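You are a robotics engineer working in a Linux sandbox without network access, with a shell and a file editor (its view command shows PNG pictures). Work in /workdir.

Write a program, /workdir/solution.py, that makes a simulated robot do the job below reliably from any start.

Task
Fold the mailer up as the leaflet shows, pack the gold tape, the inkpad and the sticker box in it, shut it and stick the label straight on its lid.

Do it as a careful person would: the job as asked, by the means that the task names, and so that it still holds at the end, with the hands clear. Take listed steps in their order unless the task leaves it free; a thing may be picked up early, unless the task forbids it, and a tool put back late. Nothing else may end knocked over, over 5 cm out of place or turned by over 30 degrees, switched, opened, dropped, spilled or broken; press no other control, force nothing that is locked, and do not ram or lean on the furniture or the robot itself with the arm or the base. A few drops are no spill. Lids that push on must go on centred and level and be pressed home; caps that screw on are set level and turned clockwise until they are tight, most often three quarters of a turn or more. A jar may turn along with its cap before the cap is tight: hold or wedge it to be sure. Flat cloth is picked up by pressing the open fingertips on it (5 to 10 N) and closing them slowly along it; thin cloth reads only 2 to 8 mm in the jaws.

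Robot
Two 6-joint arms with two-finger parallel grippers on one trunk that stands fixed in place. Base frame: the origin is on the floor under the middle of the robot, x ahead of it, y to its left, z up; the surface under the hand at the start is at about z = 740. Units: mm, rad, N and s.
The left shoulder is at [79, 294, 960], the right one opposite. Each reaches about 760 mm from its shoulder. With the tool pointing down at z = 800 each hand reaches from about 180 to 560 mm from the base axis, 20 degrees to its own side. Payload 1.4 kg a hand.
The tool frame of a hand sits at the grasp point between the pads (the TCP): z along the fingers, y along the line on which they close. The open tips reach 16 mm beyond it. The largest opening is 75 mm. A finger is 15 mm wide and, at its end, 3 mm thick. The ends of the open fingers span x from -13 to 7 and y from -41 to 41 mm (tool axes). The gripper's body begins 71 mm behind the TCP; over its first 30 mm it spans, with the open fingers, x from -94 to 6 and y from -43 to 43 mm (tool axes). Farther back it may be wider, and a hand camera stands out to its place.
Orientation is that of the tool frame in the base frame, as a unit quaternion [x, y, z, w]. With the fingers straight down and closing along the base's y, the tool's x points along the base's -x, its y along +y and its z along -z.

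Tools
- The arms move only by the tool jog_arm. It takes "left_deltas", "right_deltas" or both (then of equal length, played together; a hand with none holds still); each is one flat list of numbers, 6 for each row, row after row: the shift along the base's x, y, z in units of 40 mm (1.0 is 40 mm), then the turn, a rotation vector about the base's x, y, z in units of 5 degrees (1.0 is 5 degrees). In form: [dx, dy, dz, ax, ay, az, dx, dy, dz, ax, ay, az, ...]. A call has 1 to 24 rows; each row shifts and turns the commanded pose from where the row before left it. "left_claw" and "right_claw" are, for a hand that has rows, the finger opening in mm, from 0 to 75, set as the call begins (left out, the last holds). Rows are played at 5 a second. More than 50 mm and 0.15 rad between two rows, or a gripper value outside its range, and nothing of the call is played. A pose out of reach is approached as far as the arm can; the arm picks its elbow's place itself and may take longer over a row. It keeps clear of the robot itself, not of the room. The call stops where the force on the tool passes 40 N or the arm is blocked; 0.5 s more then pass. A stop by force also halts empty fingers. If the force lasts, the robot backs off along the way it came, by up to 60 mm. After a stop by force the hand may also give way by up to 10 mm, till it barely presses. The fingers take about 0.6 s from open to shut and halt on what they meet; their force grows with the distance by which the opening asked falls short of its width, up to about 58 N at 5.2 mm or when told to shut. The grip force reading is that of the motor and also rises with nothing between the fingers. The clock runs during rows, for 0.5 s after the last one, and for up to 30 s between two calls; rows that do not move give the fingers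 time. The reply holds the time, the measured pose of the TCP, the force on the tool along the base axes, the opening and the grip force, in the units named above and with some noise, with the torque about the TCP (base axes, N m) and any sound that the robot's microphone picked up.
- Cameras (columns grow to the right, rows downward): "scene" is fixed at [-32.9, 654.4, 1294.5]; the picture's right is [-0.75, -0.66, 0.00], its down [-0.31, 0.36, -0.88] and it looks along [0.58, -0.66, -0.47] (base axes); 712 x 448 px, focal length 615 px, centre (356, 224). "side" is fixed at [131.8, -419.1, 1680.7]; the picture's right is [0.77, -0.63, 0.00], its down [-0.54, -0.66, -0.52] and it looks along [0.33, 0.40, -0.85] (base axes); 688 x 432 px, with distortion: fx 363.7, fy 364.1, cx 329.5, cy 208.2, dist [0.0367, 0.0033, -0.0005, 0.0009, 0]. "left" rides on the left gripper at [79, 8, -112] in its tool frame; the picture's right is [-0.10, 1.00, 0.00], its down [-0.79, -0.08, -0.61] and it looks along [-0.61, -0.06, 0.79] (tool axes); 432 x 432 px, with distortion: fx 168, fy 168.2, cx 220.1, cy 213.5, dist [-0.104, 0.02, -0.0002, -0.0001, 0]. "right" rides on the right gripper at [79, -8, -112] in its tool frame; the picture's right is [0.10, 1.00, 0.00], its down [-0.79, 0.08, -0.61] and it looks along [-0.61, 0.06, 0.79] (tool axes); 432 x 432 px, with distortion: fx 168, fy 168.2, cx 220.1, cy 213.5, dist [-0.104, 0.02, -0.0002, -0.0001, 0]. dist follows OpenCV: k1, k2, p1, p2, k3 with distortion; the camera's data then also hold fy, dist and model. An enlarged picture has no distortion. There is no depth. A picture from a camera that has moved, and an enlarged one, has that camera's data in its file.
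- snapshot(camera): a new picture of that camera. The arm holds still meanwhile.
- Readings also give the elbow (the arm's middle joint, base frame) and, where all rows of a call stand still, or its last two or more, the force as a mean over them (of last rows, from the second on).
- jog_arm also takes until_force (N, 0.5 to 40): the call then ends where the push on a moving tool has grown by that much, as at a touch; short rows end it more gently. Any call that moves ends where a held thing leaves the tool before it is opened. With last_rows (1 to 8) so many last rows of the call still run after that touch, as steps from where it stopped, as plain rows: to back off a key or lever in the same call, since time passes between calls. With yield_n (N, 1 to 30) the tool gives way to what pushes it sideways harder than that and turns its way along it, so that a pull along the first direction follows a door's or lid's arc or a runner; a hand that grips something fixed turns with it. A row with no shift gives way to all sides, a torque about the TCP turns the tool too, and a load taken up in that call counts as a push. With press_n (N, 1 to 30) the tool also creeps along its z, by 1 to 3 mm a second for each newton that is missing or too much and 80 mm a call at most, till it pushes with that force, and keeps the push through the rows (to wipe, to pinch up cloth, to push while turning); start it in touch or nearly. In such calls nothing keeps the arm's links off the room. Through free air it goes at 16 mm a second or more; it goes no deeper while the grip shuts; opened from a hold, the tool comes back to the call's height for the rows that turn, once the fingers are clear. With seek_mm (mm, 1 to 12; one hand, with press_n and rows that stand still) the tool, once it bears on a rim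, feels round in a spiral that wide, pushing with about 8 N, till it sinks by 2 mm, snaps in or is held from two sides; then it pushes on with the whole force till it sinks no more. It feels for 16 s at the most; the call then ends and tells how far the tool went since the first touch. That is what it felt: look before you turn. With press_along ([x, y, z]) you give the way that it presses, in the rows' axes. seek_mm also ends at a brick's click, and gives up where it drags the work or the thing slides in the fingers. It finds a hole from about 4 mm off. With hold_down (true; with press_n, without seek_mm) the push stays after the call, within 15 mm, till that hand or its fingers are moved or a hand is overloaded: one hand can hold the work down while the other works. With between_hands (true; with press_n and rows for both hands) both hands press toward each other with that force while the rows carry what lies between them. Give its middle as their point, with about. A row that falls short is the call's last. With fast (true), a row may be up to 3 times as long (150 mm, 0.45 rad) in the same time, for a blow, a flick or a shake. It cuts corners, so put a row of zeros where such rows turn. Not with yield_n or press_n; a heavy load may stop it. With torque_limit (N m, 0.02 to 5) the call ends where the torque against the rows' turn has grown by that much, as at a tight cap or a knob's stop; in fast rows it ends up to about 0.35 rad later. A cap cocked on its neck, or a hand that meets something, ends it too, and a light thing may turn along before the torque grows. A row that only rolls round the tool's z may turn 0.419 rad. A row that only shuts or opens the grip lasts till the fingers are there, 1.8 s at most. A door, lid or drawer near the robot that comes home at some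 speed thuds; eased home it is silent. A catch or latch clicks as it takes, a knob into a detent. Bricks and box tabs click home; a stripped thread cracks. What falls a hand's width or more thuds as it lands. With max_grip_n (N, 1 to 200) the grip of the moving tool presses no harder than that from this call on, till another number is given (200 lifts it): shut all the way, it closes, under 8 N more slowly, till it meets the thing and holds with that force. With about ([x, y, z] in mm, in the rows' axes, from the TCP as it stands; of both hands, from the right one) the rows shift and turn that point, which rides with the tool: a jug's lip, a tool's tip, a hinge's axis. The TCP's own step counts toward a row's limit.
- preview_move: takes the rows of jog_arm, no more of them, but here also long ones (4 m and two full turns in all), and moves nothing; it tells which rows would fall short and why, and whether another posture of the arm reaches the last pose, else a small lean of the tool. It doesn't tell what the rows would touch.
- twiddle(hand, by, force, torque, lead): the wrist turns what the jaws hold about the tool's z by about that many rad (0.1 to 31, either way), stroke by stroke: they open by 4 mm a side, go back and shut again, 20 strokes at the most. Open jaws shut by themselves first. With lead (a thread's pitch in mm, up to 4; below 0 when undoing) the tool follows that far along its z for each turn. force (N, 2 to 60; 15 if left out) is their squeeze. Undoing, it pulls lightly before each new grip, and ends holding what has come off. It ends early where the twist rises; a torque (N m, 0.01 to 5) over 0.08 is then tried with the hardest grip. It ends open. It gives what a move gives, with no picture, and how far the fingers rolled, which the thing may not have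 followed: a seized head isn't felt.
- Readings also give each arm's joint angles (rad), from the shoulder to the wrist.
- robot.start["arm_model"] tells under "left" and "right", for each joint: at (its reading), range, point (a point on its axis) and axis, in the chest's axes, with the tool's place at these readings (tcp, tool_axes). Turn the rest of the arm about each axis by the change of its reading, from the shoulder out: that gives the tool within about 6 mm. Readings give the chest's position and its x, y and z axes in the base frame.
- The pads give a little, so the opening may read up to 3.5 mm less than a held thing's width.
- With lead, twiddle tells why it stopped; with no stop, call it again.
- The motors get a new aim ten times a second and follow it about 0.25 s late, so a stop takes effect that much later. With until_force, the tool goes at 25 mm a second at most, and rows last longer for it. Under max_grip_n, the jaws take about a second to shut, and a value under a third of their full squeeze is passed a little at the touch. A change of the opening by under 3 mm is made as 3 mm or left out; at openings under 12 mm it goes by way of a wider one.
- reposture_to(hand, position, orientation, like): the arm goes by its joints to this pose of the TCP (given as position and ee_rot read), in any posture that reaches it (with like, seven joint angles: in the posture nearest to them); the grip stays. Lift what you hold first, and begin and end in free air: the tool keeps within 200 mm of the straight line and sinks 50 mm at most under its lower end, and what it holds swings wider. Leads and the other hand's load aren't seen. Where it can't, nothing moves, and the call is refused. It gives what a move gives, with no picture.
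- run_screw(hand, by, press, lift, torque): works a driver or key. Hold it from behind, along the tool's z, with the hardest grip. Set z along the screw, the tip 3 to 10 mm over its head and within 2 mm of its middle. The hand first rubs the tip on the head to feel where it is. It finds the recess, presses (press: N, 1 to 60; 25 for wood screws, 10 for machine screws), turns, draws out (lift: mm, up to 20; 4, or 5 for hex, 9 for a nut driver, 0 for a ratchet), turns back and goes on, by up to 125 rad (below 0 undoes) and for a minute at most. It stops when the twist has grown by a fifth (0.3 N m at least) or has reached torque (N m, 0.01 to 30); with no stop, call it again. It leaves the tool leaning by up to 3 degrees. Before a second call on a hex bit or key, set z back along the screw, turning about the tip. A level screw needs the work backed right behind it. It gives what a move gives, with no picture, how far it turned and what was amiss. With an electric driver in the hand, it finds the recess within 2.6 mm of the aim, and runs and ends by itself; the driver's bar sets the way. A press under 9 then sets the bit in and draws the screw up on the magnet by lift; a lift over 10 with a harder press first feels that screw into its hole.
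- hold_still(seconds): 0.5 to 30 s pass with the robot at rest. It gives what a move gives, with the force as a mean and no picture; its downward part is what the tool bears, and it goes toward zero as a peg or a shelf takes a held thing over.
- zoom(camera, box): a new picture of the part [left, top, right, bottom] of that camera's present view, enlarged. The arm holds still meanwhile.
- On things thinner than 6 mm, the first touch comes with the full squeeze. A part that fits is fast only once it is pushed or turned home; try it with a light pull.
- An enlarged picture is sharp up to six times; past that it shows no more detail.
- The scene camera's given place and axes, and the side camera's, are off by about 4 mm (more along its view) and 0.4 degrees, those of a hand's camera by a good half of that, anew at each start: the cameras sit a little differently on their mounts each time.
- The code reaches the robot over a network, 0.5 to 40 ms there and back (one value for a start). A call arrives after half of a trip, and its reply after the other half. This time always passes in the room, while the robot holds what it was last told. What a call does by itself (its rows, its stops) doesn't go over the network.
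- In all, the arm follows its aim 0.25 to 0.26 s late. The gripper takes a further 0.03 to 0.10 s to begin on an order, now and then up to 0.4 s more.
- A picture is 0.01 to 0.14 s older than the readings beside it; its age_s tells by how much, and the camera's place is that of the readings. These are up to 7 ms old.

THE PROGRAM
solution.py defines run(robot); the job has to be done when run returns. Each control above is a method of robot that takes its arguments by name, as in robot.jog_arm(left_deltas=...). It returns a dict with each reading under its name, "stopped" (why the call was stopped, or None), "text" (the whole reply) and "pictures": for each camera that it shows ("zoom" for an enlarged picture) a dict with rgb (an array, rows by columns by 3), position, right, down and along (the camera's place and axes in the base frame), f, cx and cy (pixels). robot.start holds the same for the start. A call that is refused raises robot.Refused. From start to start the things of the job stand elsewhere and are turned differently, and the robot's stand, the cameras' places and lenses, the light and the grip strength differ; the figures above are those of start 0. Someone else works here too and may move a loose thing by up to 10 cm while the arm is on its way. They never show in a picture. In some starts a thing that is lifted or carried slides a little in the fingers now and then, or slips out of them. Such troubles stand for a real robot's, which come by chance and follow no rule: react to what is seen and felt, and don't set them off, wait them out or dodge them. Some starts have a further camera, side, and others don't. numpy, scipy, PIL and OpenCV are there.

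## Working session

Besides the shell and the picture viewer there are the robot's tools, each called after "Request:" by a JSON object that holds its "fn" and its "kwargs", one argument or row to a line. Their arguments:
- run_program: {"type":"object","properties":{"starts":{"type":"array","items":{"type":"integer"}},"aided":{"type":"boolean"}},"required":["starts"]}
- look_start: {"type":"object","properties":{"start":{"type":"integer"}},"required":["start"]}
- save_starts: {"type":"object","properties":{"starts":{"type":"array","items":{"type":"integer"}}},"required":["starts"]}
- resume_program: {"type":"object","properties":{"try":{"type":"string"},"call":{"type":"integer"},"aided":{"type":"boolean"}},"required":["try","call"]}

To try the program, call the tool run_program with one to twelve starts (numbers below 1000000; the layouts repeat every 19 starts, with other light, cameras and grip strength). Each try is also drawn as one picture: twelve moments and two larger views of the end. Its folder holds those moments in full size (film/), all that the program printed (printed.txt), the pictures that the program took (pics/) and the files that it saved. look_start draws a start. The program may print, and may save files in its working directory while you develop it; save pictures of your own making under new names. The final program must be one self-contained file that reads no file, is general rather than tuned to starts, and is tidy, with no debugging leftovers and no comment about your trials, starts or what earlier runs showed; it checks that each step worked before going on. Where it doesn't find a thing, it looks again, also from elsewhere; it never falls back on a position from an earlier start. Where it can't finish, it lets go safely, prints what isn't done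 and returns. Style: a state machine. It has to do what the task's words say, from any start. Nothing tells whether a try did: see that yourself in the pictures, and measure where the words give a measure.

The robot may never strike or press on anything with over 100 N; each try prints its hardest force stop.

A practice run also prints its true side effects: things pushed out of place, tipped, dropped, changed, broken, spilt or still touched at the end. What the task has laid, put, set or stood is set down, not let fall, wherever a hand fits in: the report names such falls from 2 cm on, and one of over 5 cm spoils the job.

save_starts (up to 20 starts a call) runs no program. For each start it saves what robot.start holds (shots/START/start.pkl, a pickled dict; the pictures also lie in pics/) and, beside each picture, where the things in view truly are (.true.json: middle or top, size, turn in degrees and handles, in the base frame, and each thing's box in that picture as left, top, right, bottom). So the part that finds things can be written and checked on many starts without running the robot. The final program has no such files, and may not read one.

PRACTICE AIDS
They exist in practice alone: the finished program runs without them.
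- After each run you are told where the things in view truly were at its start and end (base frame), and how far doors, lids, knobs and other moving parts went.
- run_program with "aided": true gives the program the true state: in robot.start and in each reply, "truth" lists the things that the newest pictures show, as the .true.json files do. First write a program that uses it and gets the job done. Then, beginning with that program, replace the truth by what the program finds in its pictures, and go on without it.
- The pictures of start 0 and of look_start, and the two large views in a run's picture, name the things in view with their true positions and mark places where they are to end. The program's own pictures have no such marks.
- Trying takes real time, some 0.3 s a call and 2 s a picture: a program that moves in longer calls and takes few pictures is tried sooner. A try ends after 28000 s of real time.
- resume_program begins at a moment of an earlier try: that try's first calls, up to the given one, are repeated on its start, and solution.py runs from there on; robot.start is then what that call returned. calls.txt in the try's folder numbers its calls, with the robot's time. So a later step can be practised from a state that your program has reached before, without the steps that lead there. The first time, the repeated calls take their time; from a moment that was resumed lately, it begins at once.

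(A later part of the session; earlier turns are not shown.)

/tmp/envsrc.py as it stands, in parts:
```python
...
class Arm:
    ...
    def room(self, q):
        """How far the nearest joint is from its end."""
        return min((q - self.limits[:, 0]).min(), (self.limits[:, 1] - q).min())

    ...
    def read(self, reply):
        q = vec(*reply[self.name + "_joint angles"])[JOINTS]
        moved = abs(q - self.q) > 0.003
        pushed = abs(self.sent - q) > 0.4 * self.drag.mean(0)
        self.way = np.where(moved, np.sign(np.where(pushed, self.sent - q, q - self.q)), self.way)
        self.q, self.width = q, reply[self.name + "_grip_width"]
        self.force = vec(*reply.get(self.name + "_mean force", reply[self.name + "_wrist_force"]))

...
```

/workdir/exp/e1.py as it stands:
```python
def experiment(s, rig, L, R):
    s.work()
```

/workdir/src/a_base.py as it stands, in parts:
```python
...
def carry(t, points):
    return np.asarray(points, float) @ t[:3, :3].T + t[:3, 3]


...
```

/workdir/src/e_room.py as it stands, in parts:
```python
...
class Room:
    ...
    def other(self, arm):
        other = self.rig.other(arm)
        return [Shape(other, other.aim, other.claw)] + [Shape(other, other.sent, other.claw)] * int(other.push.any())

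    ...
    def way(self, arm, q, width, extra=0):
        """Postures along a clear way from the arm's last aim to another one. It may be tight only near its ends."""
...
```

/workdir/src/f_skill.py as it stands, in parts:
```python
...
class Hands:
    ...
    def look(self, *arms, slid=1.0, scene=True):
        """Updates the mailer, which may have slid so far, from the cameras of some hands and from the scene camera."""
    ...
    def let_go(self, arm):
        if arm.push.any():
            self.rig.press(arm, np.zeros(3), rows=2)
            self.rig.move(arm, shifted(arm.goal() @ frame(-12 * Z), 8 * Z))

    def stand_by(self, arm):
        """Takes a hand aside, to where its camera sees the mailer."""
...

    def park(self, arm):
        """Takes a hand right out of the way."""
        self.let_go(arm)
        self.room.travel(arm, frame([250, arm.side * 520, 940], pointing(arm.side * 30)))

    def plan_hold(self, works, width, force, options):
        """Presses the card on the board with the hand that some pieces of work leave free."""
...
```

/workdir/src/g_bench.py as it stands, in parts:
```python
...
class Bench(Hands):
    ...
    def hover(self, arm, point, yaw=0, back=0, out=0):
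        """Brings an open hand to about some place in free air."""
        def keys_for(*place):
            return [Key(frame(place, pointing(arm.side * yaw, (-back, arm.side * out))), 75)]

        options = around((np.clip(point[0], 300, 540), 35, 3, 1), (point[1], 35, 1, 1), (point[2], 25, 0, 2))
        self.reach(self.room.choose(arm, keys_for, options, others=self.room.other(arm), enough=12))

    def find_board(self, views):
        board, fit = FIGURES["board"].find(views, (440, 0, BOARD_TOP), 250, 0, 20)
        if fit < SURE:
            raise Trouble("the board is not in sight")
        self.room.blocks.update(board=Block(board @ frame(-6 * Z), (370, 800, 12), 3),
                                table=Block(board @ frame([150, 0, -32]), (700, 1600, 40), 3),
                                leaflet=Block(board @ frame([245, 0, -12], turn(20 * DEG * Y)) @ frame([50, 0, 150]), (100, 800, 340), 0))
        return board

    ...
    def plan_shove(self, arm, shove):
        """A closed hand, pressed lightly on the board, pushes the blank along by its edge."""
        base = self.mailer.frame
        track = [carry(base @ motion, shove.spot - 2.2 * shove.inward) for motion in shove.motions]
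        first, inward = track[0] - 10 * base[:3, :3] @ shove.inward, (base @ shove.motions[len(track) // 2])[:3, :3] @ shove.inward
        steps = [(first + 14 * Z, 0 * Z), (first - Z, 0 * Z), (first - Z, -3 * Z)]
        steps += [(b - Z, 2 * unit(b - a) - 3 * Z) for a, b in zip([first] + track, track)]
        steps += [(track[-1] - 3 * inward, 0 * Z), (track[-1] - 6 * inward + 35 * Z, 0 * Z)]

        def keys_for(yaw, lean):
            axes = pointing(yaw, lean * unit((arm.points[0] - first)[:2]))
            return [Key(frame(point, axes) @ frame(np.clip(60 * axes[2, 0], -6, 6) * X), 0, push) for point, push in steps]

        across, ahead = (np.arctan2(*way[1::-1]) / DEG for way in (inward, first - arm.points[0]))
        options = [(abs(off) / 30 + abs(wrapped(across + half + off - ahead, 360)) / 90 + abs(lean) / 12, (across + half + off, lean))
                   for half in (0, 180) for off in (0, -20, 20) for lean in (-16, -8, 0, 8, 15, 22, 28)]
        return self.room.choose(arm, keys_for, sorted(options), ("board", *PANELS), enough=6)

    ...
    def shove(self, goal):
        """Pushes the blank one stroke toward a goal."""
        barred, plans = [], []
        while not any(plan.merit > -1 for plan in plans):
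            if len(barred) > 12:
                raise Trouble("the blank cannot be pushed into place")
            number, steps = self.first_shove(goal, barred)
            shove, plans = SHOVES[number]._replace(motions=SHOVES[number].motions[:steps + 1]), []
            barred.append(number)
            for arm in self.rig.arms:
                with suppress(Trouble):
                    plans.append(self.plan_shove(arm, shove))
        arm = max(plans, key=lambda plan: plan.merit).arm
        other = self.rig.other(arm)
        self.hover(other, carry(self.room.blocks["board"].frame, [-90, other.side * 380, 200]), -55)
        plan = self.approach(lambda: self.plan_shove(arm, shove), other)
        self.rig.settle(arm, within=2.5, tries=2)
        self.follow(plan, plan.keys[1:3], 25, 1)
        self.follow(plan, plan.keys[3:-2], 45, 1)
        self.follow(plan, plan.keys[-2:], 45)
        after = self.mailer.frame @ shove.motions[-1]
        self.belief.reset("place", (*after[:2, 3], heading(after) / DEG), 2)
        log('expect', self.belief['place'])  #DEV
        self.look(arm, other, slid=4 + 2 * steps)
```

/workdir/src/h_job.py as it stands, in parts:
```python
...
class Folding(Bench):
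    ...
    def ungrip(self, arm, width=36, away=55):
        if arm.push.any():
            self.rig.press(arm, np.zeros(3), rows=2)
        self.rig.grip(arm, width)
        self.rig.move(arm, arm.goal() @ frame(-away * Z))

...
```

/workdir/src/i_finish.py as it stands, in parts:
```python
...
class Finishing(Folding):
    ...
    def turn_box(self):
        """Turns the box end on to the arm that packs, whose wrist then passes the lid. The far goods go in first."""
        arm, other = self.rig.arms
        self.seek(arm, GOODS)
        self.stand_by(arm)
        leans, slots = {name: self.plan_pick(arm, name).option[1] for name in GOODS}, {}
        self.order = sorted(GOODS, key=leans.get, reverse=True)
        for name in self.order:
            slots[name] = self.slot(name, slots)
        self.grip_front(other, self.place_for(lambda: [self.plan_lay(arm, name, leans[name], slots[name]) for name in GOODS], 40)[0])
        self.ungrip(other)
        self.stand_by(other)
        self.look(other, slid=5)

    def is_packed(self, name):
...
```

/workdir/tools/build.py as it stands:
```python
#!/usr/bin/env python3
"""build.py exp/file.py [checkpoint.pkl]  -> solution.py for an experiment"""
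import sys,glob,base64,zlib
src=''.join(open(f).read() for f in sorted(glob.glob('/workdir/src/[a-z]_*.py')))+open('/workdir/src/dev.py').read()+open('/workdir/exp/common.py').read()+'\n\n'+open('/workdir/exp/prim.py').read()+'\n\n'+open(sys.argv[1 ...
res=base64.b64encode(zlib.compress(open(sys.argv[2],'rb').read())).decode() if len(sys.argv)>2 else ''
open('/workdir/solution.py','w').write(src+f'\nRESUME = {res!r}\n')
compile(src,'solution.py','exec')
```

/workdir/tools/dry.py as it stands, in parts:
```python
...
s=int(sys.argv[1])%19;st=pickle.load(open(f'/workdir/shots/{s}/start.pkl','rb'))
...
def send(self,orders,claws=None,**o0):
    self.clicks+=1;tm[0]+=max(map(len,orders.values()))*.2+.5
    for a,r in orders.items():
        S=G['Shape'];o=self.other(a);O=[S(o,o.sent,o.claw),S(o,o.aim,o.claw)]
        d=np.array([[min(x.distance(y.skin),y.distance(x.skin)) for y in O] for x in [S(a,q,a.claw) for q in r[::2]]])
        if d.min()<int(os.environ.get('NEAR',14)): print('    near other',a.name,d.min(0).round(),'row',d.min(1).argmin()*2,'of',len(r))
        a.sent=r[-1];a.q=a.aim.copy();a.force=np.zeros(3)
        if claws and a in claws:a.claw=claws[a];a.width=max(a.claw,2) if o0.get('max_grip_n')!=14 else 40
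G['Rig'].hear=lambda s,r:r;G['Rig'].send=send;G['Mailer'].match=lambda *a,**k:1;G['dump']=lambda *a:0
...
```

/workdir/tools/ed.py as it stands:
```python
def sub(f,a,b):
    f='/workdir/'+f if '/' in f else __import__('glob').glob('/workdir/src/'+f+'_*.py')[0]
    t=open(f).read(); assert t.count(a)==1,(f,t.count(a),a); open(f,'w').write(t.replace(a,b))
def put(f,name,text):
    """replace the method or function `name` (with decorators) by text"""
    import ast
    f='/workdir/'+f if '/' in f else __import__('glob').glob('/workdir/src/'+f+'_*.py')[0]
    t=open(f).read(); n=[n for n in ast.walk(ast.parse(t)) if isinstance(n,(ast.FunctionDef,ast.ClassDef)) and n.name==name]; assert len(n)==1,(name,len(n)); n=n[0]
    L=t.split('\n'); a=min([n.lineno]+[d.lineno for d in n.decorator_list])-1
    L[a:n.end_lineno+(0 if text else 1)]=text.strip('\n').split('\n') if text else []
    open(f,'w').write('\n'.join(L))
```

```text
    near other left [-2. -8.] row 42 of 49
first good: the gold tape has slipped out of the fingers
TROUBLE sol.Trouble: the gold tape has slipped out of the fingers pack:2148 check_hold:2135
    near other left [-3. -8.] row 0 of 2
    near other left [-3. -8.] row 0 of 3
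    near other left [-0. -7.] row 0 of 6
    near other right [-2. -2.] row 0 of 2
    near other right [-2. -2.] row 0 of 3
    near other right [ 0. -1.] row 0 of 6
    near other left [14.  8.] row 0 of 19
    near other left [-13.  -7.] row 44 of 45
first good: the gold tape has slipped out of the fingers
TROUBLE sol.Trouble: the gold tape has slipped out of the fingers pack:2148 check_hold:2135
    near other left [-13. -11.] row 0 of 2
    near other left [-13. -11.] row 0 of 3
    near other left [-12.  -8.] row 0 of 6
    near other right [-2. -4.] row 0 of 2
    near other right [-2. -4.] row 0 of 3
    near other right [-4. -6.] row 0 of 6
    near other left [10.  2.] row 0 of 19
    near other left [-13. -13.] row 38 of 47
first good: the gold tape has slipped out of the fingers
TROUBLE sol.Trouble: the gold tape has slipped out of the fingers pack:2148 check_hold:2135
    near other left [-12. -13.] row 0 of 2
    near other left [-12. -13.] row 0 of 3
    near other left [-11.  -8.] row 0 of 6
    near other right [-2. -9.] row 0 of 2
    near other right [-2. -9.] row 0 of 3
    near other right [-3. -6.] row 0 of 6
    near other left [10.  3.] row 0 of 19
    near other left [-13. -13.] row 38 of 47
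first good: the gold tape has slipped out of the fingers
TROUBLE sol.Trouble: the gold tape has slipped out of the fingers pack:2148 check_hold:2135
    near other left [-12. -13.] row 0 of 2
    near other left [-12. -13.] row 0 of 3
    near other left [-11.  -8.] row 0 of 6
    near other right [-2. -9.] row 0 of 2
    near other right [-2. -9.] row 0 of 3
    near other right [-2. -6.] row 0 of 6
    near other left [11.  3.] row 0 of 19
    near other left [-13. -13.] row 40 of 47
first good: the gold tape has slipped out of the fingers
TROUBLE sol.Trouble: the gold tape has slipped out of the fingers pack:2148 check_hold:2135
    near other left [-12. -13.] row 0 of 2
    near other left [-12. -13.] row 0 of 3
    near other left [-10.  -7.] row 0 of 6
    near other right [-2. -9.] row 0 of 2
    near other right [-2. -9.] row 0 of 3
    near other right [-2. -6.] row 0 of 6
    near other left [10.  3.] row 0 of 19
Not done: first good, second good, third good, left wing, right wing, flap, lid, peel label, stick label
dry done 787 s; cpu 157
== 13
survey; arrange; placed [470,29,1] edge 10
raise_walls; place [430,50,0] 5.0
front_wall; back_wall; left_ears; place [430,20,0] 5.7
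left_wall; left_tab;     near other left [14. 11.] row 0 of 7
right_ears; place [430,50,0] 5.3
right_wall; right_tab; turn_box; no plan plan_pick l [(-inf, ('reach', 0), [-35.0, 18.0, 68.0])] (-inf, ('reach', 0), [45.0, 18.0, 68.0])
turn box: the left hand has no room for this
TROUBLE sol.Trouble: the left hand has no room for this turn_box:2096 plan_pick:2074 choose:1150
turn_box1; no plan plan_pick l [(-inf, ('reach', 0), [-35.0, 18.0, 68.0])] (-inf, ('reach', 0), [45.0, 18.0, 68.0])
turn box: the left hand has no room for this
TROUBLE sol.Trouble: the left hand has no room for this turn_box:2096 plan_pick:2074 choose:1150
turn_box2; no plan plan_pick l [(-inf, ('reach', 0), [-35.0, 18.0, 68.0])] (-inf, ('reach', 0), [45.0, 18.0, 68.0])
turn box: the left hand has no room for this
TROUBLE sol.Trouble: the left hand has no room for this turn_box:2096 plan_pick:2074 choose:1150
Not done: turn box, first good, second good, third good, left wing, right wing, flap, lid, peel label, stick label
dry done 511 s; cpu 28
== 5
survey; arrange; placed [455,77,1] edge 10
raise_walls; place [430,20,0] 5.7
front_wall; back_wall; left_ears; place [430,20,0] 5.7
left_wall; left_tab;     near other left [14. 11.] row 0 of 7
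right_ears; place [405,110,0] 4.4
right_wall; right_tab; turn_box; place [455,20,40] -0.5
first good: the sticker box has slipped out of the fingers
TROUBLE sol.Trouble: the sticker box has slipped out of the fingers pack:2148 check_hold:2135
first good: the sticker box has slipped out of the fingers
TROUBLE sol.Trouble: the sticker box has slipped out of the fingers pack:2148 check_hold:2135
first good: the sticker box has slipped out of the fingers
TROUBLE sol.Trouble: the sticker box has slipped out of the fingers pack:2148 check_hold:2135
first good: the sticker box has slipped out of the fingers
TROUBLE sol.Trouble: the sticker box has slipped out of the fingers pack:2148 check_hold:2135
first good: the sticker box has slipped out of the fingers
TROUBLE sol.Trouble: the sticker box has slipped out of the fingers pack:2148 check_hold:2135
Not done: first good, second good, third good, left wing, right wing, flap, lid, peel label, stick label
dry done 641 s; cpu 51
== 9
survey; arrange; placed [350,-62,82] edge 141
placed [332.3,1.9,54.6] edge 84
placed [291.1,1,32.7] edge 28
placed [307.9,-9.4,10.8] edge 47
plan plan_shove l [-18.1,-16] room -2 trunk 2
no plan plan_shove r [(-inf, ('reach', 6), [2.0, 0.0])] (-28.0, ('trunk', 2), [-18.0, 8.0])
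plan plan_shove l [-18.2,-16] room -2 trunk 2
no plan plan_shove r [(-inf, ('reach', 5), [2.0, 0.0])] (-28.0, ('trunk', 2), [-18.0, 8.0])
plan plan_shove l [-18,-16] room -2 trunk 1
no plan plan_shove r [(-inf, ('reach', 6), [2.0, 0.0])] (-28.0, ('trunk', 2), [-18.0, 8.0])
placed [308.7,1.4,8.2] edge 48
plan plan_shove l [-20.5,-16] room -0 trunk 1
no plan plan_shove r [(-inf, ('reach', 4), [-0.0, 0.0])] (-20.0, ('trunk', 0), [180.0, 0.0])
plan plan_shove l [-20.7,-16] room -0 trunk 1
no plan plan_shove r [(-inf, ('reach', 4), [-1.0, 0.0])] (-20.0, ('trunk', 0), [179.0, 0.0])
no plan plan_shove l [(-23.0, ('trunk', 2), [7.0, 0.0])] (-18.0, ('trunk', 1), [-13.0, -16.0])
no plan plan_shove r [(-23.0, ('trunk', 1), [7.0, 0.0])] (-10.0, ('trunk', 1), [27.0, -16.0])
placed [314.1,-5.1,-1.2] edge 61
raise_walls; place [405,-10,0] 5.7
front_wall; plan plan_hold r [28,15,-105,43] room -1 other arm 0
    near other left [45. 12.] row 0 of 3
    near other left [45. 14.] row 0 of 3
    near other left [45. 14.] row 0 of 3
    near other left [45. 13.] row 0 of 3
    near other left [45. 12.] row 0 of 3
    near other left [45. 11.] row 0 of 3
    near other left [45. 11.] row 0 of 3
    near other left [41. 13.] row 0 of 8
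back_wall; plan plan_hold r [-5,35,-75,37] room -2 card 2
left_ears; place [405,20,0] 6.0
left_wall; left_tab;     near other left [13.  9.] row 0 of 7
right_ears; place [405,140,0] 3.4
right_wall; right_tab; turn_box; plan plan_pick l [-71,0,68] room -3 card 0
place [405,20,40] 5.3
    near other left [-1. -8.] row 40 of 46
first good: the inkpad has slipped out of the fingers
TROUBLE sol.Trouble: the inkpad has slipped out of the fingers pack:2148 check_hold:2135
    near other left [-4. -9.] row 0 of 2
    near other left [-4. -9.] row 0 of 3
    near other left [-3. -8.] row 0 of 6
    near other right [-5. -5.] row 0 of 2
    near other right [-5. -5.] row 0 of 3
    near other right [-3. -4.] row 0 of 6
    near other left [11.  5.] row 0 of 19
    near other left [-13. -11.] row 48 of 50
first good: the inkpad has slipped out of the fingers
TROUBLE sol.Trouble: the inkpad has slipped out of the fingers pack:2148 check_hold:2135
    near other left [-13. -11.] row 0 of 2
    near other left [-13. -11.] row 0 of 3
    near other left [-12.  -8.] row 0 of 6
    near other right [-5. -7.] row 0 of 2
    near other right [-5. -7.] row 0 of 3
    near other right [-4. -8.] row 0 of 6
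    near other left [ 7. -0.] row 0 of 19
    near other left [-13. -12.] row 46 of 50
first good: the inkpad has slipped out of the fingers
TROUBLE sol.Trouble: the inkpad has slipped out of the fingers pack:2148 check_hold:2135
    near other left [-12. -13.] row 0 of 2
    near other left [-12. -13.] row 0 of 3
    near other left [-12.  -8.] row 0 of 6
    near other right [ -5. -10.] row 0 of 2
    near other right [ -5. -10.] row 0 of 3
    near other right [-4. -8.] row 0 of 6
    near other left [7. 0.] row 0 of 19
    near other left [-13. -12.] row 46 of 50
first good: the inkpad has slipped out of the fingers
TROUBLE sol.Trouble: the inkpad has slipped out of the fingers pack:2148 check_hold:2135
    near other left [-12. -13.] row 0 of 2
    near other left [-12. -13.] row 0 of 3
    near other left [-11.  -7.] row 0 of 6
    near other right [ -5. -10.] row 0 of 2
    near other right [ -5. -10.] row 0 of 3
    near other right [-4. -8.] row 0 of 6
    near other left [7. 0.] row 0 of 19
    near other left [-13. -12.] row 46 of 50
first good: the inkpad has slipped out of the fingers
TROUBLE sol.Trouble: the inkpad has slipped out of the fingers pack:2148 check_hold:2135
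    near other left [-12. -13.] row 0 of 2
    near other left [-12. -13.] row 0 of 3
    near other left [-10.  -7.] row 0 of 6
    near other right [ -4. -10.] row 0 of 2
    near other right [ -4. -10.] row 0 of 3
    near other right [-3. -8.] row 0 of 6
    near other left [7. 1.] row 0 of 19
Not done: first good, second good, third good, left wing, right wing, flap, lid, peel label, stick label
dry done 751 s; cpu 95
== 17
survey; arrange; placed [526,42,118] edge 189
no plan plan_shove r [(-inf, ('reach', 0), [90.0, 0.0])] (-inf, ('reach', 0), [110.0, 28.0])
placed [527.2,-1.2,100.7] edge 155
placed [487.5,60.6,70.3] edge 67
no plan plan_shove r [(-inf, ('reach', 0), [62.0, 0.0])] (-inf, ('reach', 0), [82.0, 28.0])
placed [474.1,33.7,56.8] edge 37
placed [482.1,43.8,58.3] edge 47
placed [486.8,95.3,36.9] edge 40
placed [462.6,121.9,21.6] edge 16
no plan plan_shove r [(-inf, ('reach', 0), [101.0, 0.0])] (-inf, ('reach', 0), [121.0, 28.0])
placed [454.9,77.3,2.8] edge 17
plan plan_hold r [91,0,-82,43] room -1 feeder 0
raise_walls; plan plan_hold r [91,0,-82,43] room -1 feeder 0
plan plan_hold r [91,0,-82,43] room -1 feeder 0
place [405,50,0] 5.7
front_wall; back_wall; left_ears; place [405,20,0] 6.0
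left_wall; left_tab;     near other left [12.  9.] row 0 of 7
right_ears; place [430,-40,-12] 4.4
right_wall; right_tab; turn_box; place [455,20,40] -0.5
first good: the sticker box has slipped out of the fingers
TROUBLE sol.Trouble: the sticker box has slipped out of the fingers pack:2148 check_hold:2135
first good: the sticker box has slipped out of the fingers
TROUBLE sol.Trouble: the sticker box has slipped out of the fingers pack:2148 check_hold:2135
first good: the sticker box has slipped out of the fingers
TROUBLE sol.Trouble: the sticker box has slipped out of the fingers pack:2148 check_hold:2135
first good: the sticker box has slipped out of the fingers
TROUBLE sol.Trouble: the sticker box has slipped out of the fingers pack:2148 check_hold:2135
first good: the sticker box has slipped out of the fingers
TROUBLE sol.Trouble: the sticker box has slipped out of the fingers pack:2148 check_hold:2135
Not done: first good, second good, third good, left wing, right wing, flap, lid, peel label, stick label
dry done 772 s; cpu 64
```

```bash
cd /workdir; python3 - <<'E'
exec(open('/workdir/tools/ed.py').read())
sub('g','for half in (0, 180) for off','for half in (-90, 90) for off')
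sub('g','''        self.hover(other, carry(self.room.blocks["board"].frame, [-90, other.side * 380, 200]), -55)
''','''        self.park(other)
''')
put('f','park','')
sub('g','''    def find_board(self''','''    def park(self, arm):
        """Takes a hand right out of the way."""
        self.let_go(arm)
        self.hover(arm, carry(self.room.blocks["board"].frame, [-90, arm.side * 380, 200]), -55)

    def find_board(self''')
sub('i','''        self.ungrip(other)
        self.stand_by(other)
        self.look(other, slid=5)
''','''        self.ungrip(other)
        self.park(other)
        self.look(arm, other, slid=5)
''')
sub('tools/dry.py',"a.width=max(a.claw,2) if o0.get('max_grip_n')!=14 else 40","a.width=max(a.claw,2) if o0.get('max_grip_n')!=14 and not a.cargo else 40")
sub('tools/dry.py',"'NEAR',14","'NEAR',7")
E
cat > tools/drys.sh <<'E'
#!/bin/bash
# drys.sh layouts...: dry runs, two at a time, filtered
F='^plan hover\|^expect\|^shove plan\|^gauge\|^peel lag\|^[a-z ]* width'
echo $@ | tr ' ' '\n' | xargs -P2 -I{} sh -c "/workdir/tools/dry.py {} > /tmp/dry_{} 2>&1"
for i in $@; do echo "== $i"; grep -v "$F" /tmp/dry_$i | cut -c1-200 | awk '!s[$0]++' | head -${N:-22} | tr '\n' '|'; echo; done
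E
chmod +x tools/drys.sh; tools/build.py exp/e1.py; N=30 tools/drys.sh 3 4 9 17
```

```text
== 3
survey; arrange; placed [411,23,1] edge 10|raise_walls; place [405,-10,0] 5.7|front_wall; back_wall; left_ears; place [405,20,0] 6.0|left_wall; left_tab; right_ears; place [405,50,0] 5.7|right_wall; right_tab; turn_box; place [405,20,40] 4.9|first_good; inkpad width 40|second_good; gold tape width 40|third_good; sticker box width 40|left_wing; place [405,20,0] 6.0|right_wing; place [405,20,0] 6.0|flap; lid; peel_label; peel lag 0|stick_label; dry done 822 s; cpu 47|
== 4
survey; arrange; placed [262,-26,1] edge 10|no plan plan_shove l [(-inf, ('reach', 0), [0.0, 0.0])] (-13.0, ('trunk', 3), [180.0, 8.0])|placed [270.2,1.1,-0.2] edge 19|placed [285.2,0.8,8.4] edge 28|plan plan_shove r [86.8,15] room -0 trunk 2|placed [310,3.7,-5.9] edge 65|placed [319.9,2.2,-0.2] edge 69|raise_walls; place [405,-10,0] 5.7|front_wall; back_wall; left_ears; place [405,20,0] 6.0|left_wall; left_tab; right_ears; place [380,80,12] 4.4|right_wall; right_tab; turn_box; place [405,20,40] 6.0|first_good; gold tape width 40|second_good; inkpad width 40|third_good; sticker box width 40|left_wing; place [405,20,0] 6.0|right_wing; place [405,20,0] 6.0|flap; lid; peel_label; peel lag 0|stick_label; dry done 876 s; cpu 70|
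== 9
survey; arrange; placed [350,-62,82] edge 141|no plan plan_shove l [(-inf, ('reach', 0), [-23.0, 0.0])] (-33.0, ('trunk', 9), [-3.0, 8.0])|no plan plan_shove r [(-23.0, ('trunk', 11), [-23.0, 0.0])] (-7.0, ('trunk', 12), [-3.0, -16.0])|placed [338,-23.8,71.2] edge 111|placed [325.1,-61.7,59] edge 83|no plan plan_shove l [(-23.0, ('trunk', 4), [-46.0, 0.0])] (-9.0, ('trunk', 5), [-66.0, -8.0])|no plan plan_shove r [(-44.0, ('trunk', 2), [134.0, 0.0])] (-12.0, ('trunk', 8), [114.0, -16.0])|placed [336.8,7.2,40] edge 76|placed [297.8,0.1,11.8] edge 36|placed [322.5,4.5,-2.5] edge 70|raise_walls; place [405,-10,0] 5.7|front_wall; plan plan_hold r [28,15,-105,43] room -1 other arm 0|back_wall; plan plan_hold r [-5,35,-75,37] room -2 card 2|left_ears; place [405,20,0] 6.0|left_wall; left_tab; right_ears; place [405,140,0] 3.4|right_wall; right_tab; turn_box; plan plan_pick l [-71,0,68] room -3 card 0|place [405,20,40] 5.3|first_good; inkpad width 40|second_good; sticker box width 40|third_good; gold tape width 40|left_wing; place [405,20,0] 6.0|right_wing; place [405,20,0] 6.0|flap; lid; peel_label; peel lag 0|stick_label;     near other right [-6.  6.] row 40 of 44|plan plan_dabs l [-80,0] room -1 aim 2|    near other left [1. 6.] row 8 of 9|    near other right [-4.  3.] row 0 of 3|    near other left [ 7. 13.] row 20 of 142|dry done 913 s; cpu 91|
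== 17
survey; arrange; placed [526,42,118] edge 189|no plan plan_shove r [(-inf, ('reach', 0), [0.0, 0.0])] (-inf, ('reach', 0), [20.0, 28.0])|placed [527.2,-1.2,100.7] edge 155|placed [487.5,60.6,70.3] edge 67|no plan plan_shove r [(-inf, ('reach', 0), [-28.0, 0.0])] (-inf, ('reach', 0), [-8.0, 28.0])|placed [474.1,33.7,56.8] edge 37|placed [482.1,43.8,58.3] edge 47|placed [486.8,95.3,36.9] edge 40|placed [462.6,121.9,21.6] edge 16|no plan plan_shove r [(-inf, ('reach', 0), [11.0, 0.0])] (-inf, ('reach', 0), [31.0, 28.0])|placed [454.9,77.3,2.8] edge 17|plan plan_hold r [91,0,-82,43] room -1 feeder 0|raise_walls; plan plan_hold r [91,0,-82,43] room -1 feeder 0|place [405,50,0] 5.7|front_wall; back_wall; left_ears; place [405,20,0] 6.0|left_wall; left_tab; right_ears; place [430,-40,-12] 4.4|right_wall; right_tab; turn_box; place [455,20,40] -0.5|first_good; sticker box width 40|second_good; gold tape width 40|third_good; inkpad width 40|left_wing; place [405,20,0] 6.0|plan grip_front r [66,25] room -1 other arm 4|right_wing; place [405,20,0] 6.0|flap; lid; peel_label; peel lag 0|stick_label; dry done 939 s; cpu 75|
```

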